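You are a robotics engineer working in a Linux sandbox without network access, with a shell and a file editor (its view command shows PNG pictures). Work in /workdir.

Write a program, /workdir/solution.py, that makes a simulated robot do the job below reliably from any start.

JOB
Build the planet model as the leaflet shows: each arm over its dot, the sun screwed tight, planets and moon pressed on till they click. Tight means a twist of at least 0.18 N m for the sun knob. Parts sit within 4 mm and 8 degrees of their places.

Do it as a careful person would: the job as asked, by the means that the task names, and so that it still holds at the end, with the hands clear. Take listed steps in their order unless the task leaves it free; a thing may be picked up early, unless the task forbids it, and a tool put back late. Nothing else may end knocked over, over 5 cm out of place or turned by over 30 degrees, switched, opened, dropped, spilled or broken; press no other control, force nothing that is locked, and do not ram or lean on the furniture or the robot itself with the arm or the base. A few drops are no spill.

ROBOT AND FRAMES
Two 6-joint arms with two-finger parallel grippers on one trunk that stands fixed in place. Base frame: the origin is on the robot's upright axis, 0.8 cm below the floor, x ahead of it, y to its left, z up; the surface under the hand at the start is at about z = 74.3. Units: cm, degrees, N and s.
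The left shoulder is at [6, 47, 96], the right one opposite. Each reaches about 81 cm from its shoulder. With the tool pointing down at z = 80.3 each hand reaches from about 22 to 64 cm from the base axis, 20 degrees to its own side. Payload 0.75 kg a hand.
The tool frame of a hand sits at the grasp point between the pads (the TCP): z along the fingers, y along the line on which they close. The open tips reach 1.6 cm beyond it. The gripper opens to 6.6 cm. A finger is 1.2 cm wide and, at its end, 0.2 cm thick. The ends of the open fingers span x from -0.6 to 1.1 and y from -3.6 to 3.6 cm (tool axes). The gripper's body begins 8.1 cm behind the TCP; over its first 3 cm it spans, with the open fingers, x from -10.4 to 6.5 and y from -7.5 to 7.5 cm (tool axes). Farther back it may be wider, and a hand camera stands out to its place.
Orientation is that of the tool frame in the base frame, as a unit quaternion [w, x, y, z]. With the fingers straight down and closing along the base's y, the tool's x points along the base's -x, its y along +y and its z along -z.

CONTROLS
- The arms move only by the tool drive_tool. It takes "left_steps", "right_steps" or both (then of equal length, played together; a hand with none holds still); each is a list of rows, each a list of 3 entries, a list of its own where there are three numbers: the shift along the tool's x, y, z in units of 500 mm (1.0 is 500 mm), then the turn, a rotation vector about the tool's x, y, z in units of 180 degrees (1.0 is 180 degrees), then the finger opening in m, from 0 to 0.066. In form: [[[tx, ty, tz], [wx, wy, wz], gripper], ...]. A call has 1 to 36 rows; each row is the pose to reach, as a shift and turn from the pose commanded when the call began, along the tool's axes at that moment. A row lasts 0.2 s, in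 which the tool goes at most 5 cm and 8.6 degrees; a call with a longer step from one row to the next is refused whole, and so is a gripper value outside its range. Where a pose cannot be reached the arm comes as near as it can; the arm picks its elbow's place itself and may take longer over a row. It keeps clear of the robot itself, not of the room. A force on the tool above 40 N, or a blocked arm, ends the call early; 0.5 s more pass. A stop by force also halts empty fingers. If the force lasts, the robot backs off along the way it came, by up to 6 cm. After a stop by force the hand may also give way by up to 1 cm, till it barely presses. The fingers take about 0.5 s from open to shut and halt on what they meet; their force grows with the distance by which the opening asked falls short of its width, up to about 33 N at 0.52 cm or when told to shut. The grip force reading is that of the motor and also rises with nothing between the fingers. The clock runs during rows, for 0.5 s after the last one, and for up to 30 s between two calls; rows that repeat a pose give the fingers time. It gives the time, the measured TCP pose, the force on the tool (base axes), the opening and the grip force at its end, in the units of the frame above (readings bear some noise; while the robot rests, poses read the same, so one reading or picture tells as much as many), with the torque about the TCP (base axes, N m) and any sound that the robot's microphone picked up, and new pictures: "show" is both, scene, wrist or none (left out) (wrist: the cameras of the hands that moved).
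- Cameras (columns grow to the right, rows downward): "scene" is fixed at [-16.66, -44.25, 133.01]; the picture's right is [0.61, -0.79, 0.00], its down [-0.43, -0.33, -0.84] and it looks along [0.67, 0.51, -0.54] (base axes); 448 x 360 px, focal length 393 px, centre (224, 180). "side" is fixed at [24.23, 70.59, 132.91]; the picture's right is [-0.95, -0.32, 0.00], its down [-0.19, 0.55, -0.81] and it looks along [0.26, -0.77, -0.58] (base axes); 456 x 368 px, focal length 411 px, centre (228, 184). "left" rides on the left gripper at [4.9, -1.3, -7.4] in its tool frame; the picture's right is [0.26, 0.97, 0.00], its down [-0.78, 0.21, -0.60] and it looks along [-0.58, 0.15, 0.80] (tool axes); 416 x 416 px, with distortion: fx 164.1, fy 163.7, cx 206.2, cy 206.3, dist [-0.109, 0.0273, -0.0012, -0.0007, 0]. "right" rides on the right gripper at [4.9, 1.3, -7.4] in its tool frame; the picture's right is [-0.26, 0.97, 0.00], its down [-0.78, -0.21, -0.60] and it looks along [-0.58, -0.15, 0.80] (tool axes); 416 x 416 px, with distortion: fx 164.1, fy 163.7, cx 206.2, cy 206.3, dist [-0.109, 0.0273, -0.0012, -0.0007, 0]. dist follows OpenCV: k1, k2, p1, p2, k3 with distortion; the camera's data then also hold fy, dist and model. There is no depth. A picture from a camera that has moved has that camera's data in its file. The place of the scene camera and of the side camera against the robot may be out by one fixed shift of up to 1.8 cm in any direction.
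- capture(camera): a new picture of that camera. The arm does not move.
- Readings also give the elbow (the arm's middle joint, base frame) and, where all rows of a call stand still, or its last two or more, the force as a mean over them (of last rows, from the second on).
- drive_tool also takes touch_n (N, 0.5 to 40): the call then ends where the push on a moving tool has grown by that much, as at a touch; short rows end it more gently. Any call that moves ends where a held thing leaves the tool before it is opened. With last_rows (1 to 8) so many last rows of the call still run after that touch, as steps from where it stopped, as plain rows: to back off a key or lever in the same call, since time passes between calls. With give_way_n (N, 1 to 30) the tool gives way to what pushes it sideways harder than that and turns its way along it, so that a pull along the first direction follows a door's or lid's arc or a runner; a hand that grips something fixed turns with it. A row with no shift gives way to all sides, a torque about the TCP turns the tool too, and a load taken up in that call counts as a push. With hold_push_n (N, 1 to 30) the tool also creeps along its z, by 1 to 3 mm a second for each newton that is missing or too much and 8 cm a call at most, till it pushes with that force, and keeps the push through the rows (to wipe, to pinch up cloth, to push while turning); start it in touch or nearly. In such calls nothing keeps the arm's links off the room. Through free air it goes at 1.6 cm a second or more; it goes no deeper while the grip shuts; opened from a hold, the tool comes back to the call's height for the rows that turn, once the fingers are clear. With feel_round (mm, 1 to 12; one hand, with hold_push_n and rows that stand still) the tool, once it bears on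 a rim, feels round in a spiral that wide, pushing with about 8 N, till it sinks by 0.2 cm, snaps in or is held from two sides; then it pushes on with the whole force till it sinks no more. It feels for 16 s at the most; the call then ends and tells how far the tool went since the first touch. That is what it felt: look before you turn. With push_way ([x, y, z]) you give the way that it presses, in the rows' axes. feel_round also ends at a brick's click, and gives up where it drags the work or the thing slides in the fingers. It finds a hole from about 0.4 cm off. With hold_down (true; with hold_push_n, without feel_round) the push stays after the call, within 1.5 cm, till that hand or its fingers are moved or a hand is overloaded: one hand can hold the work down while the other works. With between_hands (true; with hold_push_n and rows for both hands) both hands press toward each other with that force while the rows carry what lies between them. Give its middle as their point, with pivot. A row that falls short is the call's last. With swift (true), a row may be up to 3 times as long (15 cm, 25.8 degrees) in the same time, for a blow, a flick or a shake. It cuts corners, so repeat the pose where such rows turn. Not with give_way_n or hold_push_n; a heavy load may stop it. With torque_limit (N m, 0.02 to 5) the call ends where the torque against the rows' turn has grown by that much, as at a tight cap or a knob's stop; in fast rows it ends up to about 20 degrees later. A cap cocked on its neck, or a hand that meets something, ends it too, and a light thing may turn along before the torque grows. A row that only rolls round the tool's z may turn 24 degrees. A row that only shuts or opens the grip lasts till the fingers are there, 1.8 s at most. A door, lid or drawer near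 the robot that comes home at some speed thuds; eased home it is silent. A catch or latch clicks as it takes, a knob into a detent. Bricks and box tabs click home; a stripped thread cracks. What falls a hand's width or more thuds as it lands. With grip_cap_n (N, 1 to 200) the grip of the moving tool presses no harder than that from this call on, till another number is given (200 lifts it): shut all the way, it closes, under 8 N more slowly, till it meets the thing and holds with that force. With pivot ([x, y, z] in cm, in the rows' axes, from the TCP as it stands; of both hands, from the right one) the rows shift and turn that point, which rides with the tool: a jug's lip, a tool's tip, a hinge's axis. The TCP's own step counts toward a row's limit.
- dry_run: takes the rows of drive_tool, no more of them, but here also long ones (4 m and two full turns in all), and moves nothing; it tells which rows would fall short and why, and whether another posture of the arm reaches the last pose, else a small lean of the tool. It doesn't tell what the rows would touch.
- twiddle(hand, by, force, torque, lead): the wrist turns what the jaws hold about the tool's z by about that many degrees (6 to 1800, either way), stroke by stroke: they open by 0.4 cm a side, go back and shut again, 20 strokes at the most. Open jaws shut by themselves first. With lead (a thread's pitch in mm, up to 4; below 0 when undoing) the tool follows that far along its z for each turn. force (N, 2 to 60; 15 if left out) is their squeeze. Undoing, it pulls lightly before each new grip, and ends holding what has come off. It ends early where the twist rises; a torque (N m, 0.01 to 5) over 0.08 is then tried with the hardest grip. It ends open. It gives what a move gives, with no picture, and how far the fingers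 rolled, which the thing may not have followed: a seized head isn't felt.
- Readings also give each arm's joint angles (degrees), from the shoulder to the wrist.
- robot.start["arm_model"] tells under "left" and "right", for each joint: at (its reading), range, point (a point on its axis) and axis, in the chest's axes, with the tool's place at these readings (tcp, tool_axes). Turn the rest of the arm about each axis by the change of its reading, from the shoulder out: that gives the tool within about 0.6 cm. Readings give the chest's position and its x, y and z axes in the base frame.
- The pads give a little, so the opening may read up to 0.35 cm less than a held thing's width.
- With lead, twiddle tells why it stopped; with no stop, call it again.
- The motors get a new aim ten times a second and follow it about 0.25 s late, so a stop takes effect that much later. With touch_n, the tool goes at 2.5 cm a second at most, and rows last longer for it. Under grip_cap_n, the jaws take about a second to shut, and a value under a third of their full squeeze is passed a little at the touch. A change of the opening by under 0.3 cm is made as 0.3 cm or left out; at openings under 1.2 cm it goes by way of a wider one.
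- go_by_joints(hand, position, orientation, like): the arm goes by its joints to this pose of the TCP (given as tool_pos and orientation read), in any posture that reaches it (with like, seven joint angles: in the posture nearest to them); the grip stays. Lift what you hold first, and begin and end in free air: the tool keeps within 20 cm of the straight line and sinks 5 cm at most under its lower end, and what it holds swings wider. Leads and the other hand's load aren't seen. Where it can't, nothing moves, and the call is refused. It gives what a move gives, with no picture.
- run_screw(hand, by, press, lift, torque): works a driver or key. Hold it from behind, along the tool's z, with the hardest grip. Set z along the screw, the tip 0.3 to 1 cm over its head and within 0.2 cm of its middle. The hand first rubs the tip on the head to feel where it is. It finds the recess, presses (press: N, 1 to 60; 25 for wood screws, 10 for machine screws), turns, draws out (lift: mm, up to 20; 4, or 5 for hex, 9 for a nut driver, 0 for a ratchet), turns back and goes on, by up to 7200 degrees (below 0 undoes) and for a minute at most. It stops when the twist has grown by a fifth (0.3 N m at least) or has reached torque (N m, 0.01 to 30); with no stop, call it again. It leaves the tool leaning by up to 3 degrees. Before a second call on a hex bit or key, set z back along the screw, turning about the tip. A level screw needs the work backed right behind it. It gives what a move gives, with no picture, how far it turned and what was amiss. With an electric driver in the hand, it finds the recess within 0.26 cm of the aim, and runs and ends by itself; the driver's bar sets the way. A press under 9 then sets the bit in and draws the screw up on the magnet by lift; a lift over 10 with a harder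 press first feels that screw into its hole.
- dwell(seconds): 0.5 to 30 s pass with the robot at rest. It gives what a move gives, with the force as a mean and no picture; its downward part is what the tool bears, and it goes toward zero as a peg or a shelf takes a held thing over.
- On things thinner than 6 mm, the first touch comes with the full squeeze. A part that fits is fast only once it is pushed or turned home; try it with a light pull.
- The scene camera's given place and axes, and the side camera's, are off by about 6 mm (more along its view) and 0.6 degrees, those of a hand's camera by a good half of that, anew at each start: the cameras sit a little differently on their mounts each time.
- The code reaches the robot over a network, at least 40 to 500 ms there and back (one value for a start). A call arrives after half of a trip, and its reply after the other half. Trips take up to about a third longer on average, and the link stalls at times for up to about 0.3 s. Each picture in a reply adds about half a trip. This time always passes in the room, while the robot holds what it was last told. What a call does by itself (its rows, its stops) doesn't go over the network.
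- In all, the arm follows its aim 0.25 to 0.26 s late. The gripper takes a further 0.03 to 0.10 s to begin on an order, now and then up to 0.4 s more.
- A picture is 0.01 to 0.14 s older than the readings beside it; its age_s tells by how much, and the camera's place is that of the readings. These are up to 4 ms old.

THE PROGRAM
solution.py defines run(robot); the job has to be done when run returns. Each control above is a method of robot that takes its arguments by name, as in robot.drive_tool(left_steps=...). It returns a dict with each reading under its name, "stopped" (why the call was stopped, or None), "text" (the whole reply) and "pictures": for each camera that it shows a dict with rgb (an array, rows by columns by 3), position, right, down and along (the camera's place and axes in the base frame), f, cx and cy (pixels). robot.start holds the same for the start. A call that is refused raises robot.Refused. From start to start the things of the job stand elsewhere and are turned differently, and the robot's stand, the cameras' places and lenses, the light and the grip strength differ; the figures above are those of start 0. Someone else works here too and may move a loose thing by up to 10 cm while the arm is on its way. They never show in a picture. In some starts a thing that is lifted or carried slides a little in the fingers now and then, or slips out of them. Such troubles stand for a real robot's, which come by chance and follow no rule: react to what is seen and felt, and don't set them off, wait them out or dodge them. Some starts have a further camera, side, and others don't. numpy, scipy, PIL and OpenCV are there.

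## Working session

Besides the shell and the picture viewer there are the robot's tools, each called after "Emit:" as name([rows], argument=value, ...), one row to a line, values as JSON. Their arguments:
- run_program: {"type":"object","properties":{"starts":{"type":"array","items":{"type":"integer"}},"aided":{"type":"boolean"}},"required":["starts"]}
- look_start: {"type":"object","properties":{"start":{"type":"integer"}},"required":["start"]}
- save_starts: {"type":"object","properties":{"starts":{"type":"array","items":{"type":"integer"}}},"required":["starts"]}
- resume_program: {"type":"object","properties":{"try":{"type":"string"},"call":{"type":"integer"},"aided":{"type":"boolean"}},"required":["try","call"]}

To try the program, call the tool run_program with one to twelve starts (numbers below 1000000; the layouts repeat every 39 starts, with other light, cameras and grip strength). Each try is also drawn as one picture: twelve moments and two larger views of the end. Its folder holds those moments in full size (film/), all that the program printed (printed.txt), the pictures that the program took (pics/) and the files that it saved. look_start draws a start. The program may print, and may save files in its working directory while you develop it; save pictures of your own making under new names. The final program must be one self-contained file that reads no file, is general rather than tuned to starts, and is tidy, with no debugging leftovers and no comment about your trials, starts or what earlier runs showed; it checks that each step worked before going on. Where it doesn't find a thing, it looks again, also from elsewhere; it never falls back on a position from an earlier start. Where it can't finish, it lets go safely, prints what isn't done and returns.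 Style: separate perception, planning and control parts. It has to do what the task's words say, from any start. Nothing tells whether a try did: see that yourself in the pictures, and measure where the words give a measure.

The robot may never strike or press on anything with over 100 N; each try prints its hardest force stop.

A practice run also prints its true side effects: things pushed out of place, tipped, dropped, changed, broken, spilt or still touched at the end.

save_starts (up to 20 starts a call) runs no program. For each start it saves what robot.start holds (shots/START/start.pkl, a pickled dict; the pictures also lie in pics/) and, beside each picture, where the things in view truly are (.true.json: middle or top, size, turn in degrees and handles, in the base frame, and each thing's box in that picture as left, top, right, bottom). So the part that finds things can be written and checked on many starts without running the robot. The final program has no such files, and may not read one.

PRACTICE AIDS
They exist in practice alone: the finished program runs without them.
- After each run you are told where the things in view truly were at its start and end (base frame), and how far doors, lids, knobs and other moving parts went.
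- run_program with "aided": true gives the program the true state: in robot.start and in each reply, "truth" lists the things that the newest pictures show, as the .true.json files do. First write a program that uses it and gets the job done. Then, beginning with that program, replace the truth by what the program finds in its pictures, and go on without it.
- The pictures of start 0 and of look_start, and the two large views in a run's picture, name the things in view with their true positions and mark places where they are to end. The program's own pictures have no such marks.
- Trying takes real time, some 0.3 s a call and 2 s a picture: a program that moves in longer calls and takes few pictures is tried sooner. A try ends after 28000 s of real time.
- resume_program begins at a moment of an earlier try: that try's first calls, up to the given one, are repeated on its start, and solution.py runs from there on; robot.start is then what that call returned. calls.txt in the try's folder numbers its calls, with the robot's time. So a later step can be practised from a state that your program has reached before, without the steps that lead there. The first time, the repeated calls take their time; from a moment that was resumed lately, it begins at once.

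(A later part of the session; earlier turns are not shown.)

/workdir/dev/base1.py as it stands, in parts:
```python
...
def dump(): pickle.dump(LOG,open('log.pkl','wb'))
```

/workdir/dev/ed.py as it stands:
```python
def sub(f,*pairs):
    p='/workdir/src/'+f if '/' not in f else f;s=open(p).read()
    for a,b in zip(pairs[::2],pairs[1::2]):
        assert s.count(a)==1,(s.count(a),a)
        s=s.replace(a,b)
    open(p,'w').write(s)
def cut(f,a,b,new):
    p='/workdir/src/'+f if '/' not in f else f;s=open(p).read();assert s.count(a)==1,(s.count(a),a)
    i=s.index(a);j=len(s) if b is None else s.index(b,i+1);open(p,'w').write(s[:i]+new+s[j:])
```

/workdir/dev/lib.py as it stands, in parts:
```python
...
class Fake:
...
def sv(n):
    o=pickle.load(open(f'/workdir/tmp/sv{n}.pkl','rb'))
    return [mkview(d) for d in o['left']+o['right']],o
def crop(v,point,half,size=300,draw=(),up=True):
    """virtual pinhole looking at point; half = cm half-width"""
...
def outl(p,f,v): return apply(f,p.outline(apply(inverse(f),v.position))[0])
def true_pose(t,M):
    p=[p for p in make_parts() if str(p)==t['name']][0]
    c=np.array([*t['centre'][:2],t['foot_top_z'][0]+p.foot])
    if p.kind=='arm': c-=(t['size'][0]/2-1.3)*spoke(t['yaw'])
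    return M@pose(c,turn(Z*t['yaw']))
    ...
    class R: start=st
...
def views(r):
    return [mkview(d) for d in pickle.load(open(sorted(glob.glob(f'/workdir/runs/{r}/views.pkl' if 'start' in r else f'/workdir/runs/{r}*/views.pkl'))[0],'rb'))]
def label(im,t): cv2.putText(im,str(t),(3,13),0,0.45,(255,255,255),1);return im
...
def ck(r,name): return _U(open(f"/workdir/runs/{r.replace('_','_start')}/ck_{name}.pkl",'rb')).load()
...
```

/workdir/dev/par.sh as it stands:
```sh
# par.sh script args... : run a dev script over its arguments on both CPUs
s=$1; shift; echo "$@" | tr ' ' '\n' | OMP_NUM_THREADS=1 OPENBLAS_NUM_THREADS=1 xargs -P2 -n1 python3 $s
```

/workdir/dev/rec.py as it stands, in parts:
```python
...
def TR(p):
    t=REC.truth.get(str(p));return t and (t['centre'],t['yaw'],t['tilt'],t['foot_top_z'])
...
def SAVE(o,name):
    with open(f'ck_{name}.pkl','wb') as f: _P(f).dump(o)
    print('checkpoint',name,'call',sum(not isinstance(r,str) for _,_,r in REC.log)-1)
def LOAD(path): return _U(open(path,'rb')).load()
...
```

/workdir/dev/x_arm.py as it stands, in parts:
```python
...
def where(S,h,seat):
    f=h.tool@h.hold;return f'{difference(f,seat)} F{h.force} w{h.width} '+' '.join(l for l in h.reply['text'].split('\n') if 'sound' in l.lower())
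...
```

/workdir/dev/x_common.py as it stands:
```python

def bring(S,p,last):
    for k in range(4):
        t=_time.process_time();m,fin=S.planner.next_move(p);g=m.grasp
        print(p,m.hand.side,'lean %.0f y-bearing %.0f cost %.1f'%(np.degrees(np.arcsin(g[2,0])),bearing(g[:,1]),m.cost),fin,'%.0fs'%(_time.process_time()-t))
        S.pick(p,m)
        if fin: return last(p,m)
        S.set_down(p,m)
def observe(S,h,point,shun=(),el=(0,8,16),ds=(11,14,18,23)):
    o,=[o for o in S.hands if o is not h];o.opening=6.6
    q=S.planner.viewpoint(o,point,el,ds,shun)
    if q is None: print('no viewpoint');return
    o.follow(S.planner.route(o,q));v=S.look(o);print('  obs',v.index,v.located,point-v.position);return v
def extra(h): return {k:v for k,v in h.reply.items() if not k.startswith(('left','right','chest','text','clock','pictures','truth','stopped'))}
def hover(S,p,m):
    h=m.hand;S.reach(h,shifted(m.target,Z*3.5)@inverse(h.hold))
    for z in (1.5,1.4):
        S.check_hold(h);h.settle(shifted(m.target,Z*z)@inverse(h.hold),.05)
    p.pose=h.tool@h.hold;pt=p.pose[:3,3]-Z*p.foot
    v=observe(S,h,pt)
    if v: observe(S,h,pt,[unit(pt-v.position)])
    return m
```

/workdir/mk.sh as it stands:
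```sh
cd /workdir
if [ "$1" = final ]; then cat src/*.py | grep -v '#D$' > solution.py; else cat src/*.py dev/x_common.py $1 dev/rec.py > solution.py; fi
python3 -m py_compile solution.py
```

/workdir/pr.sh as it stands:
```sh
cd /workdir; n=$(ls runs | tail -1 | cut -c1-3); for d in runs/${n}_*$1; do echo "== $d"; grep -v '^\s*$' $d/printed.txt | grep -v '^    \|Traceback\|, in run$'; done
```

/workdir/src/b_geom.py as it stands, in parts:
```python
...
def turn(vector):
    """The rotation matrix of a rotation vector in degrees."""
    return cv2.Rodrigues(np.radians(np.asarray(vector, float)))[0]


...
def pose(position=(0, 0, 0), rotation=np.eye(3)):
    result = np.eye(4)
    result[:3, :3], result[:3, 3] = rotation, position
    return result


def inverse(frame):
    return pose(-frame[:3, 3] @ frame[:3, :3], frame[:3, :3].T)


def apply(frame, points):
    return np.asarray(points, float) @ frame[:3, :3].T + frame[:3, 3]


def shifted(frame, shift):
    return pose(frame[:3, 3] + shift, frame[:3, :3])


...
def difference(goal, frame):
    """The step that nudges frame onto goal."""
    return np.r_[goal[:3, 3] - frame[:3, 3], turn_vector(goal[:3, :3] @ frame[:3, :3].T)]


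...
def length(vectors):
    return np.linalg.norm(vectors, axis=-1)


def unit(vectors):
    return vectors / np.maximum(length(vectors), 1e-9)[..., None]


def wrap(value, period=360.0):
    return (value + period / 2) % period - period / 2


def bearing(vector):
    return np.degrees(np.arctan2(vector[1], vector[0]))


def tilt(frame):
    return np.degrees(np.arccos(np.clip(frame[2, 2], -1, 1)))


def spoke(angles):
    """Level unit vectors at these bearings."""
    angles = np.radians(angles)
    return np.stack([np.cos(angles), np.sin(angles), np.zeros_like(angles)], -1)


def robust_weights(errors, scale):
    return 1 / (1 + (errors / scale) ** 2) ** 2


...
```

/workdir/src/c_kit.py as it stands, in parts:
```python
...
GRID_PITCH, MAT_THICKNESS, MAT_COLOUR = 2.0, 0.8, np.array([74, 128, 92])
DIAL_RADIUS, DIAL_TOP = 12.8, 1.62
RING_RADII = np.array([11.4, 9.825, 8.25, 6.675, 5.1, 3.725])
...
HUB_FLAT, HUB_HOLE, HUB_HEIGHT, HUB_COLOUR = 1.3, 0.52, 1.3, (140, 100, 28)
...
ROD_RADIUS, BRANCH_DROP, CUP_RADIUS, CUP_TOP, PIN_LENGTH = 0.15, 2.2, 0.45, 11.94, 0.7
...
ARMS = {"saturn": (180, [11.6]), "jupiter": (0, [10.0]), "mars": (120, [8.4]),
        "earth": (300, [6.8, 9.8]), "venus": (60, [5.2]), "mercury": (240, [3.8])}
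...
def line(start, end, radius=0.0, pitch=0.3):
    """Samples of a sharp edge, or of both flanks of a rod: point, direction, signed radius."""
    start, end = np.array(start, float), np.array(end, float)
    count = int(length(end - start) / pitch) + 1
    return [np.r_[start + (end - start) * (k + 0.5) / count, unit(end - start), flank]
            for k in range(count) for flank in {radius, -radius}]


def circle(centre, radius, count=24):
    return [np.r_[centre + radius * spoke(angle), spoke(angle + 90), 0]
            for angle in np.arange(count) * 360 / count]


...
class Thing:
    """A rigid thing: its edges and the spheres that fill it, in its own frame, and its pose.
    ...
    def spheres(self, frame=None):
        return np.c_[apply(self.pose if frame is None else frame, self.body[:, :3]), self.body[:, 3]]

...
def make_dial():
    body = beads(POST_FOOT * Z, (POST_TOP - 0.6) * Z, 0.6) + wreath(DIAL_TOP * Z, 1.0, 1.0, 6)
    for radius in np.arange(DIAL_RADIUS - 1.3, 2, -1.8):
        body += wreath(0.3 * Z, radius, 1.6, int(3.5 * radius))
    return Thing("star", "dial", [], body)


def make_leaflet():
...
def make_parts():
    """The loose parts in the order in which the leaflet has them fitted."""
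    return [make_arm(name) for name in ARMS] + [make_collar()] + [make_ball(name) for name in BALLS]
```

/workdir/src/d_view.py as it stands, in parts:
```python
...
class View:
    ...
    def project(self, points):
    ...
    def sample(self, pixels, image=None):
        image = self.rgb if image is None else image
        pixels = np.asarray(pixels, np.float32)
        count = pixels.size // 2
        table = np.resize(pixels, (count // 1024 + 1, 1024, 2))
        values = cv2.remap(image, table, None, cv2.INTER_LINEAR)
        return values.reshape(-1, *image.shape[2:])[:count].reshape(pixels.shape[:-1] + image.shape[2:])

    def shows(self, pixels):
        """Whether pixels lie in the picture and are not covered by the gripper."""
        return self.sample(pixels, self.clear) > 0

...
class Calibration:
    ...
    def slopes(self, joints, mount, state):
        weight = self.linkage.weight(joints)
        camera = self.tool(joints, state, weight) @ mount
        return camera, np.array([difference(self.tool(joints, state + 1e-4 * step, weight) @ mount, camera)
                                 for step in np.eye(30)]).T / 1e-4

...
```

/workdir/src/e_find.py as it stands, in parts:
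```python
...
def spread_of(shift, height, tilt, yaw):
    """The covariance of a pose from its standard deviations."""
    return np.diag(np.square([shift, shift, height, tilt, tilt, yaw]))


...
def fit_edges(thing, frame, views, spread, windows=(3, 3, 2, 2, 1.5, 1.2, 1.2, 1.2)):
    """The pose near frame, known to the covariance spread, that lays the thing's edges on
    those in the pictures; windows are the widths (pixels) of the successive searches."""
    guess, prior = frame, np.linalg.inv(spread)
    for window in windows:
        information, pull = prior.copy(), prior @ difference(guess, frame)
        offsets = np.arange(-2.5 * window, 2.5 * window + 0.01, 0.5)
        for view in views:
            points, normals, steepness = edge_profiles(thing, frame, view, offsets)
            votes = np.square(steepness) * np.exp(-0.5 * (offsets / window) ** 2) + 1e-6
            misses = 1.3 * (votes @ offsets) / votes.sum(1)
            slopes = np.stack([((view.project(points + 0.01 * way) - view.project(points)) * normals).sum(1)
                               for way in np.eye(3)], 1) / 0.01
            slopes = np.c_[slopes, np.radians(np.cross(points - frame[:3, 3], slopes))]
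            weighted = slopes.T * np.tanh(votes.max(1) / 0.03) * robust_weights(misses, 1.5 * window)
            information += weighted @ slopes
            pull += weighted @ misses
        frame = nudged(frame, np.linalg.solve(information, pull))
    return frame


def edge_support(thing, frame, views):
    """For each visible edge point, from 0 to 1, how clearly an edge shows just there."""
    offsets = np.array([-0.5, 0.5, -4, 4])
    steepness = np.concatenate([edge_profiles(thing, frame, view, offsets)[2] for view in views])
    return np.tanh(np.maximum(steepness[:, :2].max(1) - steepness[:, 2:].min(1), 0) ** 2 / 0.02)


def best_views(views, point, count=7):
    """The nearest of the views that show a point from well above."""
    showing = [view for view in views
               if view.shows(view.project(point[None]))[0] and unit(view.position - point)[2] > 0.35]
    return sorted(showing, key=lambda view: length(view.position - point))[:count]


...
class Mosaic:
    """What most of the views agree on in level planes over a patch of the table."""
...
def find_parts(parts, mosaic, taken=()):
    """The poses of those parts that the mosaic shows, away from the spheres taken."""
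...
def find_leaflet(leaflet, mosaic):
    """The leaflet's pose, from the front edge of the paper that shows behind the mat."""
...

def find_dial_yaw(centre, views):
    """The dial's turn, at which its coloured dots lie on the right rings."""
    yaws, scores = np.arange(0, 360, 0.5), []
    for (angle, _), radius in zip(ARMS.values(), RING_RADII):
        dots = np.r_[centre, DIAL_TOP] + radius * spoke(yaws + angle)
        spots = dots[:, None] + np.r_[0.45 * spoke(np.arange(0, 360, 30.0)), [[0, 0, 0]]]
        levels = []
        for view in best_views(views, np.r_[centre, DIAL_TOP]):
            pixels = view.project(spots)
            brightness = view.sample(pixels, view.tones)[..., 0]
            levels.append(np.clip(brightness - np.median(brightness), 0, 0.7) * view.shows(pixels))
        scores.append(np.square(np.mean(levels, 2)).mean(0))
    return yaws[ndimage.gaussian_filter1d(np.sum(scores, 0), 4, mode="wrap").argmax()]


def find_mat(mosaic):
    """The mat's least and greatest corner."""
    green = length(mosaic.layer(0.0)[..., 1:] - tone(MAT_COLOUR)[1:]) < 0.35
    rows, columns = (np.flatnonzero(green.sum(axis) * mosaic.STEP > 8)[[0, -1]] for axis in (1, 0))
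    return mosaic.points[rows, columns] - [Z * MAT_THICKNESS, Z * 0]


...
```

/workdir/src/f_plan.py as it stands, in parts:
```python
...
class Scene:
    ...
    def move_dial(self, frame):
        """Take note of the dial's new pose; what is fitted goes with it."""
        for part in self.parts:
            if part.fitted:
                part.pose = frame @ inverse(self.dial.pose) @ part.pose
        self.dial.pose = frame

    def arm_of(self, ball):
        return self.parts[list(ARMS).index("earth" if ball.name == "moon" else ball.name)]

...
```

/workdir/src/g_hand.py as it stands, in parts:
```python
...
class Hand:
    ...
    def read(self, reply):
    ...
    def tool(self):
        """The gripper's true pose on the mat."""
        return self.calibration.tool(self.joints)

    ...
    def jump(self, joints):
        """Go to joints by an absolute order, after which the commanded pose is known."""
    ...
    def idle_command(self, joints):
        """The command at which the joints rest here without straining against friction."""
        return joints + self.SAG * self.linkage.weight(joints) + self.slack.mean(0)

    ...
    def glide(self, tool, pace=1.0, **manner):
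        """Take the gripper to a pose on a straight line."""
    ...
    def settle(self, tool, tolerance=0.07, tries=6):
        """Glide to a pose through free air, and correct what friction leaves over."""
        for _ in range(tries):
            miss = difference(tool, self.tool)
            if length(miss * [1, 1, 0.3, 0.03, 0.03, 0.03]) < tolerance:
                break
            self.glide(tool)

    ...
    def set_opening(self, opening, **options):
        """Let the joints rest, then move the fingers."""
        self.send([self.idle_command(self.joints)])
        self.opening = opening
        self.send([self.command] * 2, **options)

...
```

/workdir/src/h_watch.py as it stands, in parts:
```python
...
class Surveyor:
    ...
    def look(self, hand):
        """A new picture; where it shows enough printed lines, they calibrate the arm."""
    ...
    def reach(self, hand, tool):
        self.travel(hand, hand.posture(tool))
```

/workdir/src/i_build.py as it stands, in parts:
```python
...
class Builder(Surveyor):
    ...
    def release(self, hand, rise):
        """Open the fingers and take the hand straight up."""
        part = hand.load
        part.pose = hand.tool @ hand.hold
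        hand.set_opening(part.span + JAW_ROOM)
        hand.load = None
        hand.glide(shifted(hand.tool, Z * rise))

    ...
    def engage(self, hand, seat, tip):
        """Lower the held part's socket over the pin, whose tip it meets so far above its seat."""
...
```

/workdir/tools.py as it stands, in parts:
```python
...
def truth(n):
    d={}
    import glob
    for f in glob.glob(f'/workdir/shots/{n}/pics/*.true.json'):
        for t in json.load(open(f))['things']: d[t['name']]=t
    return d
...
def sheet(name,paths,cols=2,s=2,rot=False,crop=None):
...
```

```bash
cd /workdir && cat > dev/x_e.py <<'E'

def make_pin():
    edges = circle(0 * Z, CUP_RADIUS, 20) + line(-2.2 * Z, -0.7 * Z, ROD_RADIUS) + line(0.1 * Z, 0.5 * Z, 0.2, 0.15)
    return Thing("upright", "pin", edges, [[0, 0, 0, PIN_LENGTH]], CUP_RADIUS, 0, HUB_COLOUR)
def run(robot):
    S,h,held,A=LOAD('/workdir/runs/020_start0/ck_tight.pkl');sc=S.scene;p=sc.parts[7];pl=S.planner
    h.set_opening(p.span+1.2);h.glide(shifted(h.tool,4*Z),learn=0);h.jump(h.idle_command(h.joints));p.pose=sc.seat(p)
    def press(p,m):
        h=m.hand;pin=make_pin();pin.pose=shifted(m.target,-p.foot*Z);V=[]
        t=m.target@inverse(h.hold);back=-unit(t[:3,0]*[1,1,0])*-1
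        S.reach(h,shifted(t,Z*3+back*(p.span/2+1.2)))
        for z in (3,1.4):
            h.settle(shifted(t,Z*z+back*(p.span/2+1.2)),.3);V.append(S.look(h))
            f=fit_edges(pin,pin.pose,V,spread_of(.3,.05,.01,.01),(5,4,3,3,2,2,1.5,1.2,1.2));print('  pin',V[-1].index,V[-1].located,difference(f,pin.pose),edge_support(pin,f,V).mean())
        seat=shifted(f,p.foot*Z)
        S.engage(h,lambda:seat,0.7)
        for F in (3,6,10,14,18,22,26,30):
            h.glide(seat@inverse(h.hold),learn=0,push=-F*Z);print('  push',F,difference(h.tool@h.hold,seat),h.force,h.width,extra(h),[l for l in h.reply['text'].split('\n') if not l.startswith(('left','right','chest','clock'))])
            if 'click' in h.reply['text']: break
        S.look(h);print(TR(p),TR(sc.arm_of(p)))
        S.release(h,4);p.pose=seat;p.fitted=True;S.look(h);print(TR(p),TR(sc.arm_of(p)),TR(sc.dial))
    for p in sc.parts[8:]:
        SAVE(S,p.name);bring(S,p,press)
E
sh mk.sh dev/x_e.py
```

```text
(no output)
```

Emit:
resume_program(try="020_start0", call=469, aided=true)

```text
start 0: the program ran to its end; ended at 805 s after 59 calls; force stops 0; side effects: none; picture: runs/023_start0/film.png
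truly, at the start (base frame, cm): star dial middle [46.3, -3.0, 81.4], turned -95.0 degrees; saturn arm middle [32.8, 21.8, 80.1], turned -95.0 degrees; jupiter arm middle [29.0, -25.8, 79.4], turned -95.0 degrees; mars arm middle [43.3, 30.2, 78.8], turned 160.0 degrees; earth arm middle [35.0, -26.2, 78.1], turned -95.0 degrees; venus arm middle [43.9, 21.3, 77.5], turned -110.0 degrees; mercury arm middle [42.3, -31.0, 76.8], turned 100.0 degrees; spacer collar middle [51.9, 14.7, 75.7], turned 177.0 degrees; saturn ball middle [57.6, 28.4, 76.6], turned -136.0 degrees; jupiter ball middle [56.9, -23.8, 76.9], turned -107.0 degrees; mars ball middle [32.4, 32.2, 76.2], turned -6.0 degrees; earth ball middle [46.0, -19.3, 76.3], turned -1.0 degrees; moon ball middle [42.3, -18.1, 75.9], turned 75.0 degrees; venus ball middle [29.2, 11.1, 76.3], turned -83.0 degrees; mercury ball middle [29.8, -0.4, 76.1], turned -175.0 degrees; sun knob middle [30.5, -13.9, 77.3], turned -95.0 degrees
truly, at the end (base frame, cm): star dial middle [46.0, -3.0, 81.4], turned -93.0 degrees; saturn arm middle [46.4, 2.4, 82.7], turned 86.0 degrees; jupiter arm middle [45.8, -7.6, 83.3], turned -94.0 degrees; mars arm middle [49.4, -1.3, 84.0], turned 26.0 degrees; earth arm middle [42.0, -5.0, 84.6], turned -154.0 degrees; venus arm middle [47.9, -4.2, 85.3], turned -34.0 degrees; mercury arm middle [44.8, -2.2, 85.9], turned 146.0 degrees; spacer collar middle [46.1, -3.0, 86.1], turned -95.0 degrees; saturn ball middle [57.6, 28.4, 76.6], turned -136.0 degrees; jupiter ball middle [56.8, -23.8, 76.9], turned -107.0 degrees; mars ball middle [32.4, 32.1, 76.2], turned -6.0 degrees; earth ball middle [45.9, -19.3, 76.3], turned -1.0 degrees; moon ball middle [42.2, -18.1, 75.9],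 turned 75.0 degrees; venus ball middle [50.4, -5.9, 88.2], turned -81.0 degrees; mercury ball middle [29.8, -0.5, 76.1], turned -175.0 degrees; sun knob middle [46.0, -3.0, 88.8], turned -160.0 degrees
```

```bash
cd /workdir && sh pr.sh
```

```text
== runs/023_start0
checkpoint venus call 4
venus ball right lean 35 y-bearing -90 cost 1.3 True 0s
  fit 0 True [-0.05  0.01  0.01  0.    0.    0.  ]
  fit 1 True [-0.    0.01  0.02  0.    0.    0.  ]
  fit 2 True [ 0.01 -0.    0.04  0.    0.    0.  ]
  at [-0.04 -0.03 -0.07  0.14  0.21 -0.15] [0.8 0.5 3.9]
  closed 1.76 [ 0.05  0.04 -0.05  0.39  0.1  -0.36]
  hold 3 True [-0.    0.04  0.03  0.   -0.    0.  ] tilt 0.3 1.76 ([29.2, 11.2, 82.7], -83.0, 0, [81.5, 83.9])
  pin 4 True [ 0.16 -0.19 -0.   -0.   -0.    0.  ] 0.72082186
  pin 5 True [ 0.17 -0.18  0.   -0.   -0.    0.  ] 0.71481234
  hold 6 True [ 0.    0.    0.04  0.   -0.    0.  ] tilt 0.2 1.76 ([50.6, -6.1, 89.5], -84.0, 0, [88.3, 90.6])
  hover [ 0.01 -0.01  1.02  0.17 -0.31  0.22]
  dip [ 0.   -0.01  0.7   0.07 -0.1   0.23] [-11.5  -8.1   4.2]
  in [ 0.1   0.09  0.69  0.45 -0.05 -0.13] [ 1.6  0.4 11.1]
  hold 7 True [-0.01 -0.01  0.04  0.    0.    0.  ] tilt 0.0 1.76 ([50.7, -6.1, 89.1], -82.0, 1, [87.9, 90.3])
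  hover [ 0.04  0.04  0.96  0.16 -0.16 -0.1 ]
  dip [ 0.09  0.07  0.7   0.16 -0.09 -0.28] [-0.2 -1.   6.5]
  in [ 0.15  0.1   0.69  0.75 -0.21 -0.29] [ 4.6  2.6 10.7]
  hold 8 True [ 0.   -0.01  0.04  0.    0.    0.  ] tilt 0.1 1.76 ([50.6, -6.1, 89.4], -82.0, 2, [88.2, 90.6])
  hover [ 0.16  0.04  0.97  0.13 -0.18  0.08]
  dip [ 0.16  0.06  0.74  0.16  0.07 -0.05] [-4.1 -4.   6.3]
  in [ 0.19  0.07  0.73  0.93 -0.28 -0.42] [ 8.3  4.5 12.1]
  hold 9 True [-0.   -0.01  0.04  0.   -0.    0.  ] tilt 0.3 1.76 ([50.6, -6.1, 89.3], -81.0, 2, [88.1, 90.5])
  hover [-0.12  0.12  0.99  0.25 -0.07 -0.11]
  dip [-0.12  0.11  0.33 -0.01  0.35 -0.26] [-7.1 -5.4  3.3]
  in [-0.09  0.12  0.32  0.16 -0.    0.09] [ 5.5  4.6 10.3]
  push 3 [-0.07  0.14  0.31  0.31 -0.02 -0.01] [ 7.5  5.1 11.7] 1.76 {} []
  push 6 [-0.07  0.14  0.31  0.31 -0.02 -0.01] [ 1.7  2.  14.7] 1.76 {} []
  push 10 [-0.1   0.15  0.21  0.43  0.3  -0.13] [-2.5 -0.2 16.6] 1.76 {} []
  push 14 [-0.11  0.11 -0.1   0.32  0.63 -0.21] [-1.9 -0.3 18.6] 1.74 {'heard': 'snap'} ['heard: snap']
  push 18 [-0.09  0.12 -0.14  0.32  0.6  -0.25] [ 6.2  4.3 23.5] 1.74 {} []
  push 22 [-0.33 -0.71 -2.68 -1.89  2.36 -0.17] [ 9.6  6.6 16.2] 0.27 {} []
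  File "solution.py", line 1551, in bring
  File "solution.py", line 1584, in press
  File "solution.py", line 1323, in glide
  File "solution.py", line 1312, in follow
  File "solution.py", line 1286, in send
<run_path>.Setback: stopped in row 3 (right hand): the held thing left the tool; the commanded pose is now the measured one
CRASH
real 105 cpu 2 views 10
```

```bash
cd /workdir/dev && cat > y1.py <<'E'
from lib import *
def make_pin():
    edges = circle(0 * Z, CUP_RADIUS, 20) + line(-2.2 * Z, -0.7 * Z, ROD_RADIUS) + line(0.1 * Z, 0.5 * Z, 0.2, 0.15)
    return Thing("upright", "pin", edges, [[0, 0, 0, PIN_LENGTH]], CUP_RADIUS, 0, HUB_COLOUR)
V=views('023_start0');S=ck('023_0','venus');sc=S.scene;ims=[];pin=make_pin()
for v in V[4:6]:
    sc.move_dial(v.poses['star dial'])
    for p in sc.parts[8:12]:
        f=shifted(sc.seat(p),-p.foot*Z);g=fit_edges(pin,f,[v],spread_of(.3,.05,.01,.01),(5,4,3,3,2,2,1.5,1.2,1.2))
        print(p,f[:3,3]-v.position,difference(g,f)[:3])
        ims.append(crop(v,f[:3,3],1.8,380,[outl(pin,f,v),outl(pin,g,v)]))
sheet('a',ims,4,1)
sheet('b',[v.rgb.astype(np.uint8) for v in V[4:7]],3,1.25)
E
python3 y1.py
```

```text
venus ball [ -1.39  -1.23 -13.97] [ 0.2  -0.12 -0.  ]
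mercury ball [ -9.18   3.26 -13.97] [-0.06 -0.17 -0.  ]
mars ball [  1.39   5.56 -13.97] [-0.07  0.12 -0.  ]
moon ball [-14.4   -3.55 -13.97] [0. 0. 0.]
venus ball [ -1.38  -1.39 -12.15] [ 0.27 -0.05  0.  ]
mercury ball [ -9.17   3.09 -12.15] [-0.12 -0.11  0.  ]
mars ball [  1.4    5.39 -12.15] [-0.1   0.15 -0.01]
moon ball [-14.39  -3.71 -12.15] [0. 0. 0.]
```

View /workdir/tmp/a.png

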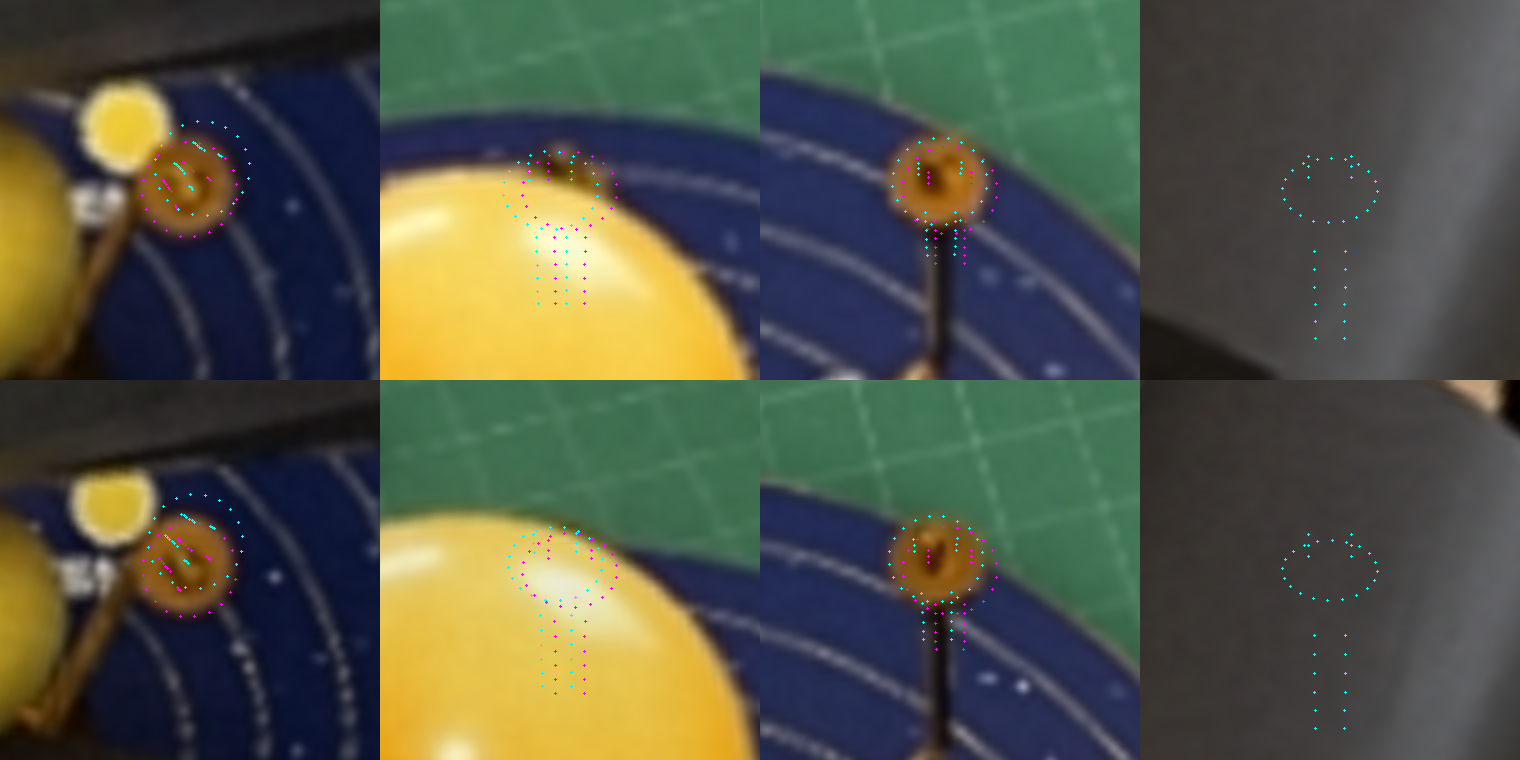

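View /workdir/tmp/b.png

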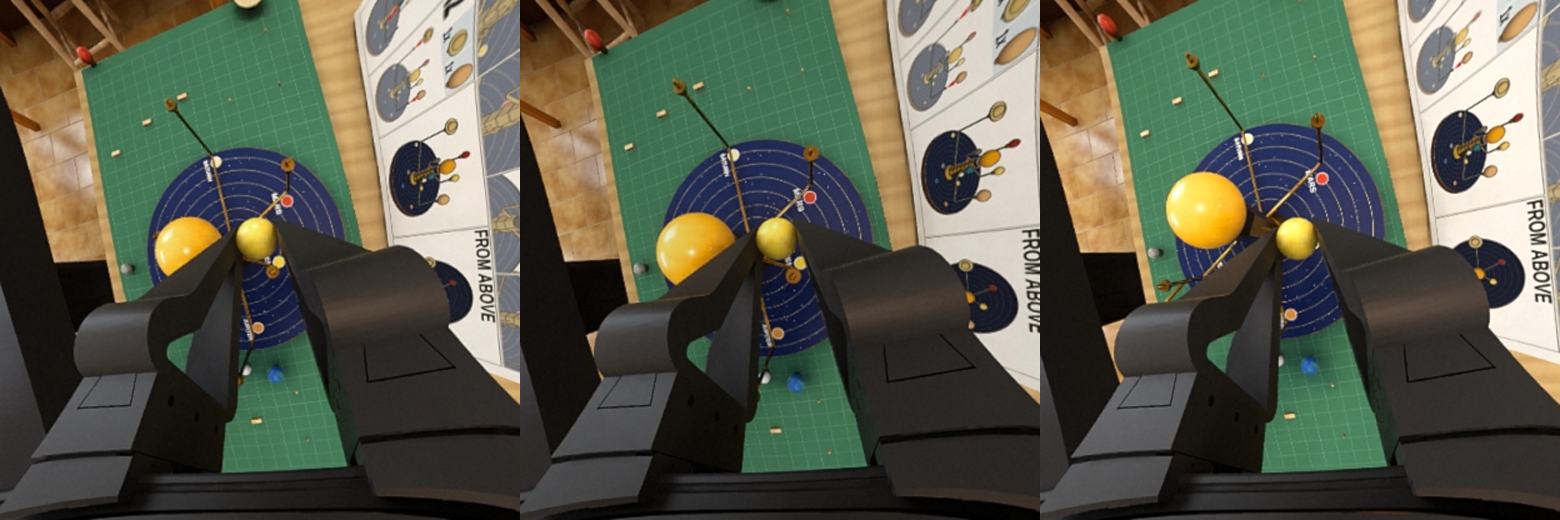

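```bash
cd /workdir/dev && cat > y2.py <<'E'
from lib import *
for n in range(39):
    T=truth(n);d=T['star dial']
    for k,t in T.items():
        if t['tilt']>2: print(n,k,np.array(t['centre'])-d['centre'],t['yaw'],t['tilt'],np.array(t['foot_top_z'])-d['foot_top_z'][0],t['size'])
ims=[]
for n in (6,14,18,30,35,36,15,16):
    V,o=sv(n)
    for k,t in o['truth'].items():
        if t['tilt']>5:
            c=o['found'][k][:3,3] if k in o['found'] else apply(o['M'],t['centre']);print(n,k,c,t['tilt'])
            ims+=[label(crop(v,c,2.6 if 'arm' not in k else 5,190),f'{n} {k}') for v in (best_views(V,c,4)*4)[:4]]
sheet('a',ims,8,1)
E
python3 y2.py
```

```text
1 earth arm [-16.9   5.7  -3.7] 71.0 6 [-0.9  6.3] [11.6, 3.0, 6.1]
2 jupiter arm [-15.  -23.5  -2.2] -81.0 4 [-0.6  8.8] [11.8, 3.0, 8.7]
3 saturn arm [-9.5 32.  -1.5] -175.0 3 [-0.6 10.1] [13.4, 3.0, 10.0]
4 jupiter arm [-20.7 -17.   -2.2] -93.0 4 [-0.5  8.9] [11.8, 3.0, 8.7]
4 earth arm [-10.7 -19.4  -3.7] -91.0 6 [-0.9  6.3] [11.6, 3.0, 6.1]
6 jupiter arm [-17.6   2.7  -2.2] 107.0 4 [-0.6  8.8] [11.8, 3.0, 8.7]
6 earth arm [-14.7 -26.1  -3.5] 93.0 3 [-0.5  6.2] [11.6, 3.0, 6.1]
6 jupiter ball [ 24.6 -29.1  -5.7] -73.0 56 [-2.3  3.4] [3.2, 3.2, 3.5]
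8 saturn arm [-15.6  25.5  -1.5] -89.0 3 [-0.6 10.1] [13.4, 3.0, 10.0]
8 jupiter arm [-16.2 -16.6  -2.2] 88.0 4 [-0.6  8.8] [11.8, 3.0, 8.7]
9 saturn arm [-17.8  19.2  -1.6] -107.0 4 [-0.7 10.1] [13.4, 3.0, 10.0]
9 jupiter arm [-16.8 -21.6  -2.2] -114.0 4 [-0.6  8.8] [11.8, 3.0, 8.7]
10 earth arm [-12.1 -31.1  -3.6] 170.0 6 [-0.9  6.3] [11.6, 3.0, 6.1]
11 jupiter arm [ -3.5 -20.2  -2.2] -87.0 4 [-0.6  8.8] [11.8, 3.0, 8.7]
11 earth arm [-16.6   5.   -3.6] 96.0 6 [-0.9  6.3] [11.6, 3.0, 6.1]
12 saturn arm [-16.9   8.6  -1.6] 93.0 3 [-0.6 10.1] [13.4, 3.0, 10.0]
12 jupiter arm [-15.7 -24.3  -2.2] -63.0 4 [-0.6  8.8] [11.8, 3.0, 8.7]
12 earth arm [ -2.4 -16.3  -3.6] -179.0 6 [-0.9  6.3] [11.6, 3.0, 6.1]
13 saturn arm [-5.1 16.6 -1.5] -3.0 3 [-0.6 10.1] [13.4, 3.0, 10.0]
13 jupiter arm [-15.6 -26.4  -2.2] -81.0 4 [-0.6  8.8] [11.8, 3.0, 8.7]
13 earth arm [ -5.7 -27.8  -3.6] -123.0 6 [-0.9  6.3] [11.6, 3.0, 6.1]
14 earth ball [ 20.3 -28.8  -6.2] 32.0 67 [-1.5  1.7] [2.0, 2.0, 2.4]
15 mercury arm [ 14.9 -24.1  -4.6] -115.0 29 [-1.1  4.6] [5.5, 3.0, 3.4]
16 jupiter arm [-15.4 -28.   -2.2] -102.0 4 [-0.6  8.8] [11.8, 3.0, 8.7]
16 earth arm [ -6.3 -26.3  -3.6] 107.0 6 [-0.9  6.3] [11.6, 3.0, 6.1]
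16 spacer collar [-20.4   9.9  -6. ] 72.0 31 [-1.   1.6] [2.4, 2.4, 1.2]
17 jupiter arm [-16.4 -12.2  -2.2] 96.0 4 [-0.6  8.8] [11.8, 3.0, 8.7]
18 jupiter arm [-14.5 -21.9  -2.2] 90.0 4 [-0.6  8.8] [11.8, 3.0, 8.7]
18 earth arm [  0.4 -26.4  -3.6] -173.0 6 [-0.9  6.3] [11.6, 3.0, 6.1]
18 moon ball [-19.6 -12.7  -6.5] -70.0 80 [-1.3  0.9] [1.4, 1.4, 1.6]
19 jupiter arm [-16.  -22.4  -2.2] -96.0 4 [-0.5  8.9] [11.8, 3.0, 8.7]
22 jupiter arm [-19.  -16.8  -2.2] 91.0 4 [-0.6  8.8] [11.8, 3.0, 8.7]
22 earth arm [ -0.3 -22.6  -3.6] -101.0 6 [-0.9  6.3] [11.6, 3.0, 6.1]
24 jupiter arm [-16.4 -27.3  -2.3] 120.0 5 [-0.8  8.8] [11.8, 3.0, 8.7]
25 earth arm [ -5.6 -23.2  -3.6] -15.0 6 [-0.9  6.3] [11.6, 3.0, 6.1]
26 spacer collar [-19.2  10.4  -6.1] -160.0 26 [-1.   1.4] [2.4, 2.4, 1.2]
27 jupiter arm [-16.1   4.1  -2.2] 90.0 4 [-0.6  8.8] [11.8, 3.0, 8.7]
27 earth arm [-13.2 -19.6  -3.6] 145.0 6 [-0.9  6.3] [11.6, 3.0, 6.1]
29 earth arm [  8.3 -29.1  -3.6] 1.0 6 [-0.9  6.3] [11.6, 3.0, 6.1]
30 earth arm [-17.6   3.3  -3.6] 90.0 6 [-0.9  6.3] [11.6, 3.0, 6.1]
30 mercury ball [ 20.6 -18.9  -6.4] -31.0 74 [-1.3  1.1] [1.6, 1.6, 1.9]
31 saturn arm [-17.3  26.5  -1.5] -94.0 3 [-0.6 10.1] [13.4, 3.0, 10.0]
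31 jupiter arm [-20.8 -27.9  -2.2] -108.0 4 [-0.6  8.9] [11.8, 3.0, 8.7]
35 jupiter ball [ 15.1 -29.9  -5.6] -110.0 81 [-1.7  3.1] [3.2, 3.2, 3.5]
36 jupiter arm [-15.8 -23.7  -2.2] 68.0 4 [-0.6  8.8] [11.8, 3.0, 8.7]
36 earth arm [ -5.6 -25.2  -3.6] -93.0 6 [-0.9  6.3] [11.6, 3.0, 6.1]
36 moon ball [ 16.8 -29.4  -6.5] 57.0 79 [-1.2  0.8] [1.4, 1.4, 1.6]
37 earth arm [ -1.2 -31.5  -3.6] -172.0 6 [-0.9  6.3] [11.6, 3.0, 6.1]
38 saturn arm [-19.1  15.3  -1.6] -95.0 4 [-0.7 10.1] [13.4, 3.0, 10.0]
6 jupiter ball [ 23.9  -35.27   0.73] 56
14 earth ball [ 18.51 -30.55   0.35] 67
18 earth arm [  4.19 -20.     0.73] 6
18 moon ball [-20.08  -5.96   0.03] 80
30 earth arm [-21.49   3.17   0.75] 6
30 mercury ball [ 16.17 -15.45  -0.11] 74
35 jupiter ball [ 17.18 -24.99   0.87] 81
36 earth arm [ -7.88 -10.23   0.68] 6
36 moon ball [ 14.02 -19.93   0.16] 79
15 mercury arm [ 15.48 -25.56  -0.09] 29
16 earth arm [ -6.29 -30.48   0.63] 6
16 spacer collar [-19.62  11.04   0.3 ] 31
```

View /workdir/tmp/a.png

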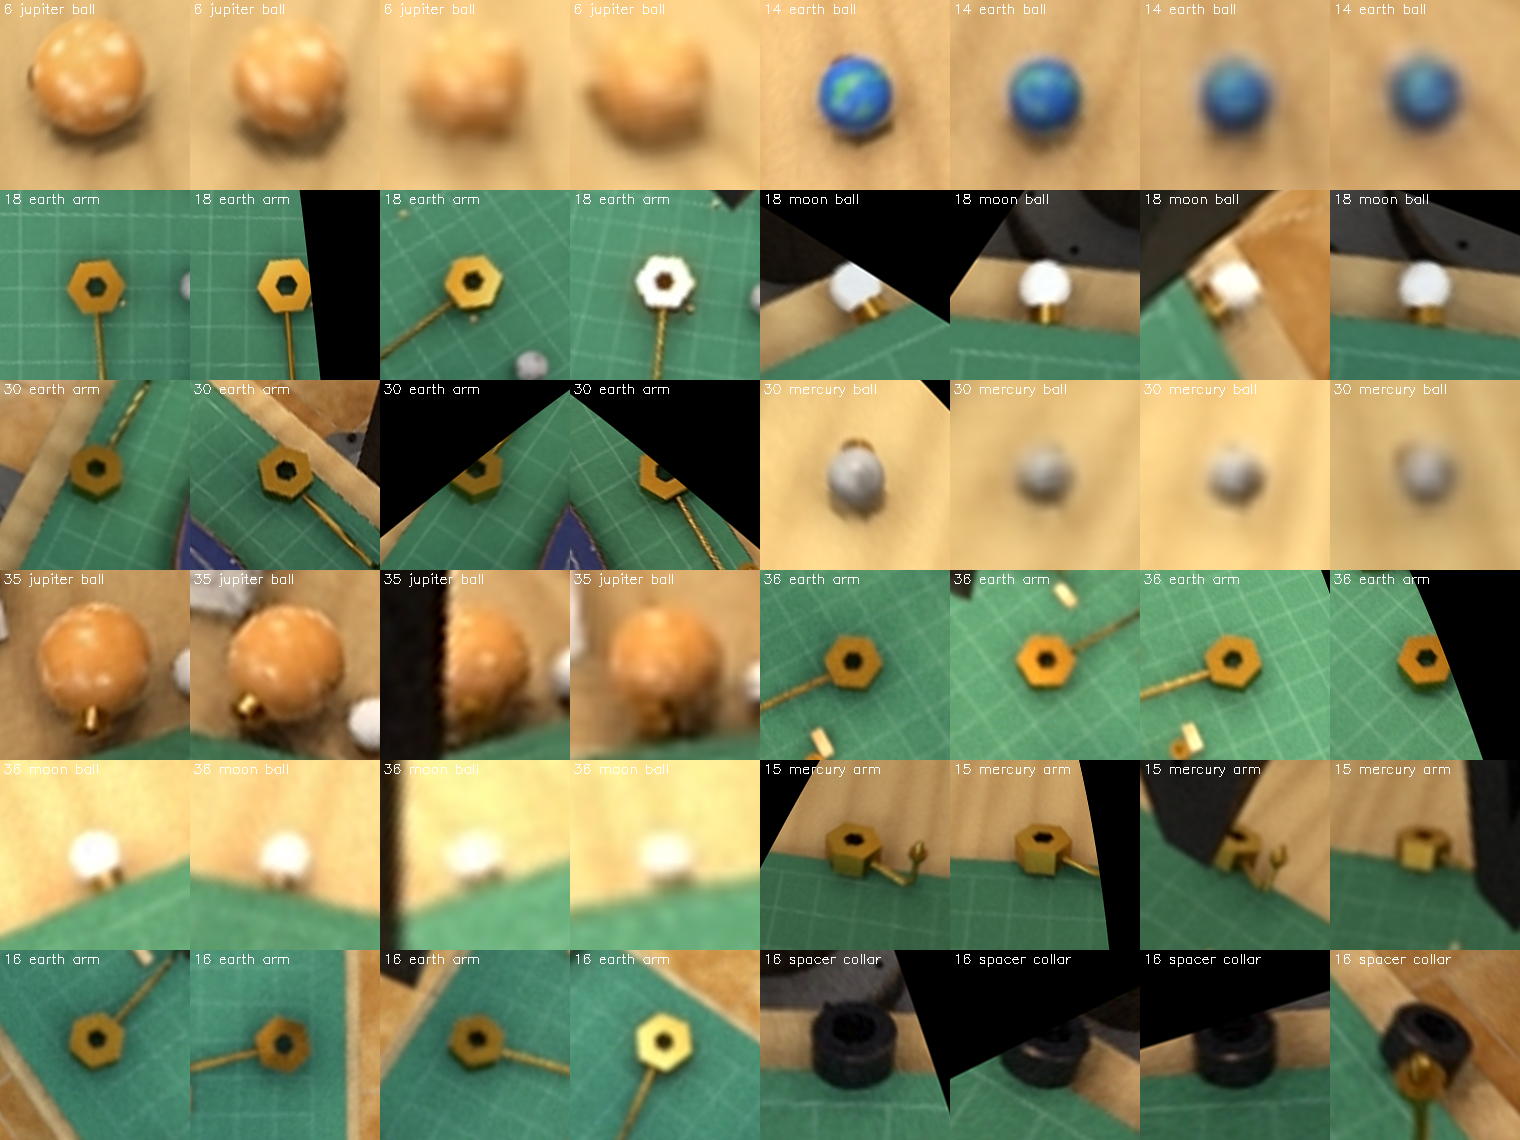

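```bash
cd /workdir/dev && python3 - <<'E'
from ed import *
cut('e_find.py','def find_dial_yaw','def find_mat','''def find_dial_yaw(centre, views, last=None):
    """The dial's turn, at which its dots lie on the right rings; last if too few of them show."""
    yaws, scores = np.arange(0, 360, 0.25), []
    rim = np.multiply.outer([DOT_RADIUS - 0.15, DOT_RADIUS + 0.15], spoke(np.arange(0, 360, 30.0)))
    for view, ((angle, _), radius) in product(views, zip(ARMS.values(), RING_RADII)):
        pixels = view.project(np.r_[centre, DIAL_TOP] + radius * spoke(yaws + angle) + rim[:, :, None])
        inner, outer = view.sample(pixels, view.tones)[..., 0]
        contrast = np.tanh(np.maximum(inner - outer, 0) / 0.8) * view.shows(pixels).all(0)
        scores.append(np.sort(contrast, 0)[:7].mean(0) / len(views))
    score = ndimage.gaussian_filter1d(np.sum(scores, 0), 3, mode="wrap")
    if last is not None:
        score = score - np.where(np.abs(wrap(yaws - last)) < 5, 0.6, 1.2)
    return yaws[score.argmax()] if score.max() >= 0 else last


''')
sub('c_kit.py','DIAL_RADIUS, DIAL_TOP = 12.8, 1.62','DIAL_RADIUS, DIAL_TOP, DOT_RADIUS = 12.8, 1.62, 0.75')
E
cat > y3.py <<'E'
from lib import *
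src=open('/workdir/src/e_find.py').read();src=src[src.index('def find_dial_yaw'):src.index('def find_mat')].replace('return yaws[score.argmax()] if score.max() >= 0 else last','return yaws[score.argmax()],score.max(),score[np.abs(wrap(yaws-yaws[score.argmax()]))>12].max()');exec(src)
for r in sys.argv[1:]:
  V=views(r)
  for DOT_RADIUS in (.65,.75,.85):
    t=time.time();R=np.array([(*find_dial_yaw(v.poses['star dial'][:2,3],[v]),v.truth['star dial']['yaw']) for v in V[::3] if v.located and 'star dial' in v.truth])
    print(r,DOT_RADIUS,R[:,1].mean(),(time.time()-t)/len(R))
    if DOT_RADIUS==.75: print(' '.join('%.1f/%.1f/%.1f'%(wrap(a-d),b,c) for a,b,c,d in R))
E
python3 y3.py 020_start0 013_start1 013_start2
```

```text
020_start0 0.65 1.4935272286335628 0.011832217375437418
020_start0 0.75 2.373738865057627 0.012150088946024576
5.0/1.2/0.2 4.0/2.2/0.1 5.0/2.2/0.2 4.2/2.5/0.2 4.2/2.4/0.2 4.2/2.7/0.2 4.2/2.3/0.2 4.2/2.6/0.1 4.5/2.3/0.3 4.5/2.8/0.1 4.5/2.5/0.2 4.5/2.8/0.1
020_start0 0.85 1.621085489789645 0.012397368748982748
013_start1 0.65 0.6897281885147095 0.012614164352416992
013_start1 0.75 1.086264683008194 0.012372589111328125
1.0/1.9/0.3 0.8/0.8/0.1 0.5/1.0/0.6 1.0/1.9/0.1 1.0/1.3/0.1 91.0/0.0/0.0 91.0/0.0/0.0 1.2/1.3/0.1 2.5/0.4/0.0 2.5/0.4/0.0 2.0/2.9/0.2 0.8/0.2/0.0 0.8/1.7/0.1 0.8/0.6/0.1 0.8/0.6/0.0 1.0/1.6/0.1 1.0/0.2/0.0 1.0/1.1/0.1 1.0/1.6/0.2 91.0/0.0/0.0 1.0/1.8/0.2 1.0/2.3/0.2 1.0/2.2/0.2 1.2/1.2/0.1 25.2/0.2/0.1
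013_start1 0.85 0.9095037460327149 0.012554636001586914
013_start2 0.65 0.7185463039204478 0.012069833278656007
013_start2 0.75 1.0530040942132473 0.01132810115814209
-3.0/2.2/0.3 -3.2/1.0/0.0 -3.5/1.5/0.6 -3.0/1.9/0.1 -3.0/1.2/0.1 87.0/0.0/0.0 87.0/0.0/0.0 -3.0/0.5/0.0 -108.0/0.0/0.0 -3.2/1.4/0.1 -3.0/2.0/0.1 87.0/0.0/0.0 -3.0/2.0/0.1 87.0/0.0/0.0 87.0/0.0/0.0 -3.0/3.8/0.1 -3.2/0.5/0.0 -3.0/1.9/0.1 -3.0/0.5/0.0 -3.0/0.5/0.0
013_start2 0.85 0.8224263177253306 0.011514019966125489
```

```bash
cd /workdir/dev && python3 - <<'E'
from ed import *
sub('e_find.py','''            weighted = slopes.T * np.tanh(votes.max(1) / 0.03) * robust_weights(misses, 1.5 * window)
            information += weighted @ slopes
            pull += weighted @ misses
''','''            weights = np.tanh(votes.max(1) / 0.03) * robust_weights(misses, 1.5 * window)
            # Blur and shading make a sphere look larger or smaller, so its size is not used.
            weighted = (slopes - thing.round * weights @ slopes / (weights.sum() + 1)).T * weights
            information += weighted @ slopes
            pull += weighted @ misses
''','< 5, 0.6, 1.2)','< 5, 0.8, 1.2)')
E
cat > u6.py <<'E'
from lib import *
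for n in map(int,sys.argv[1:]):
    V,o=sv(n);t0=time.time();c=o['centre'];m=Mosaic(V,c+[-30,-44],c+[36,44])
    dial=make_dial();yaw=find_dial_yaw(c,best_views(V,np.r_[c,DIAL_TOP]));dial.pose=pose(np.r_[c,0],turn(Z*yaw));lf=make_leaflet();lf.pose=find_leaflet(lf,m)
    P=make_parts();F=find_parts(P,m,np.r_[dial.spheres(),lf.spheres()]);my=bearing(o['M'][:3,0])
    txt='%d yaw %.1f:'%(n,wrap(yaw-my-o['truth']['star dial']['yaw']))
    for p in P:
        if p not in F: txt+=f' MISS({p})';continue
        T=o['truth'][str(p)];t=true_pose(T,o['M']);e=length(t[:2,3]-F[p][:2,3])
        if e>.5: txt+=f' {e:.1f}({p})'
        txt+=' %+.0f'%(100*(F[p][2,3]-p.foot))
        if p.kind in('arm','collar') or p.name=='saturn': txt+='/%.0f'%(tilt(F[p])-T['tilt'])
        if T['tilt']>10: txt+='L'
    print(txt,'%.0fs'%(time.time()-t0))
    o['found']={str(p):f for p,f in F.items()};o['found'][str(dial)]=dial.pose;o['found'][str(lf)]=lf.pose;o['mat']=find_mat(m);pickle.dump(o,open(f'/workdir/tmp/sv{n}.pkl','wb'))
E
sh par.sh u6.py 0 1 2 3 6 10 14 15 16 18 26 30 35 36
```

```text
1 yaw -1.0: -5/-0 -3/0 -13/2 +6/-0 -3/1 -2/1 -9/8 +28 +1 +14 +7 +20 +21 +4/1 +22 13s
0 yaw 1.3: -2/-0 -4/-0 -11/1 -2/0 -6/2 -7/2 -21/12 +23 +4 +13 0.5(mars ball) +1 +14 +23 +13/2 +12 14s
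3 yaw -0.3: 0.6(saturn arm) -4/0 -3/0 -5/0 -0/0 -7/1 +2/1 0.5(spacer collar) -9/10 +24 +8 +14 +5 +18 +14 +13/2 +14 13s
2 yaw -0.5: -4/-0 +3/-0 -5/0 -3/0 -5/0 -2/2 -9/13 +22 +10 +12 +6 -52 +26 +11/1 +14 14s
10 yaw -0.4: -2/0 -3/-0 -2/0 +9/-1 -5/0 -3/1 -6/7 +20 +12 +7 +5 +38 +13 +18/2 +20 13s
6 yaw 0.2: -1/-0 +6/-1 -3/0 +4/0 -4/0 -5/2 -23/19 +22 -64 +16 -5 +12 +22 +19/2 0.8(jupiter ball) -119L 14s
15 yaw -0.1: -7/-0 -3/0 -3/0 -2/0 -22/5 0.6(mercury arm) -74/-13L -1/9 +19 +9 +19 +4 +19 +20 +15/2 +9 13s
14 yaw 0.5: -3/-0 -2/-0 -7/1 -4/0 -5/2 -5/1 -25/16 +22 +9 +20 +10 +18 -102L +10/2 +17 14s
18 yaw 0.4: -3/-0 +4/-0 -6/0 +12/-0 -3/1 -16/4 -3/7 +23 +6 +19 -1 -89L +36 +15/1 +20 15s
16 yaw 0.0: -2/-0 +1/-0 -6/0 +6/-0 -2/1 -8/2 MISS(spacer collar) +25 +15 +15 +5 +29 +21 +16/2 +11 17s
26 yaw -0.2: -3/-0 -6/1 -4/0 -4/1 -11/1 -4/1 -26/-11L +21 +7 +12 -5 +15 +14 +9/1 +15 14s
30 yaw -0.1: -2/-0 -3/-0 -3/1 +11/-0 -5/0 -7/2 -26/21 +30 +3 11.7(mercury ball) -113L +9 +14 -70 +13/0 +15 15s
35 yaw -0.4: +0/-0 -3/-0 +1/1 -1/0 -10/4 -1/2 -19/13 +24 +6 +19 -5 -45 +12 +24/3 -99L 15s
36 yaw 0.2: -2/-0 -0/-1 -6/0 +6/-0 -15/1 -2/3 -15/4 +26 +13 +39 +8 -71L +22 +11/2 +20 15s
```

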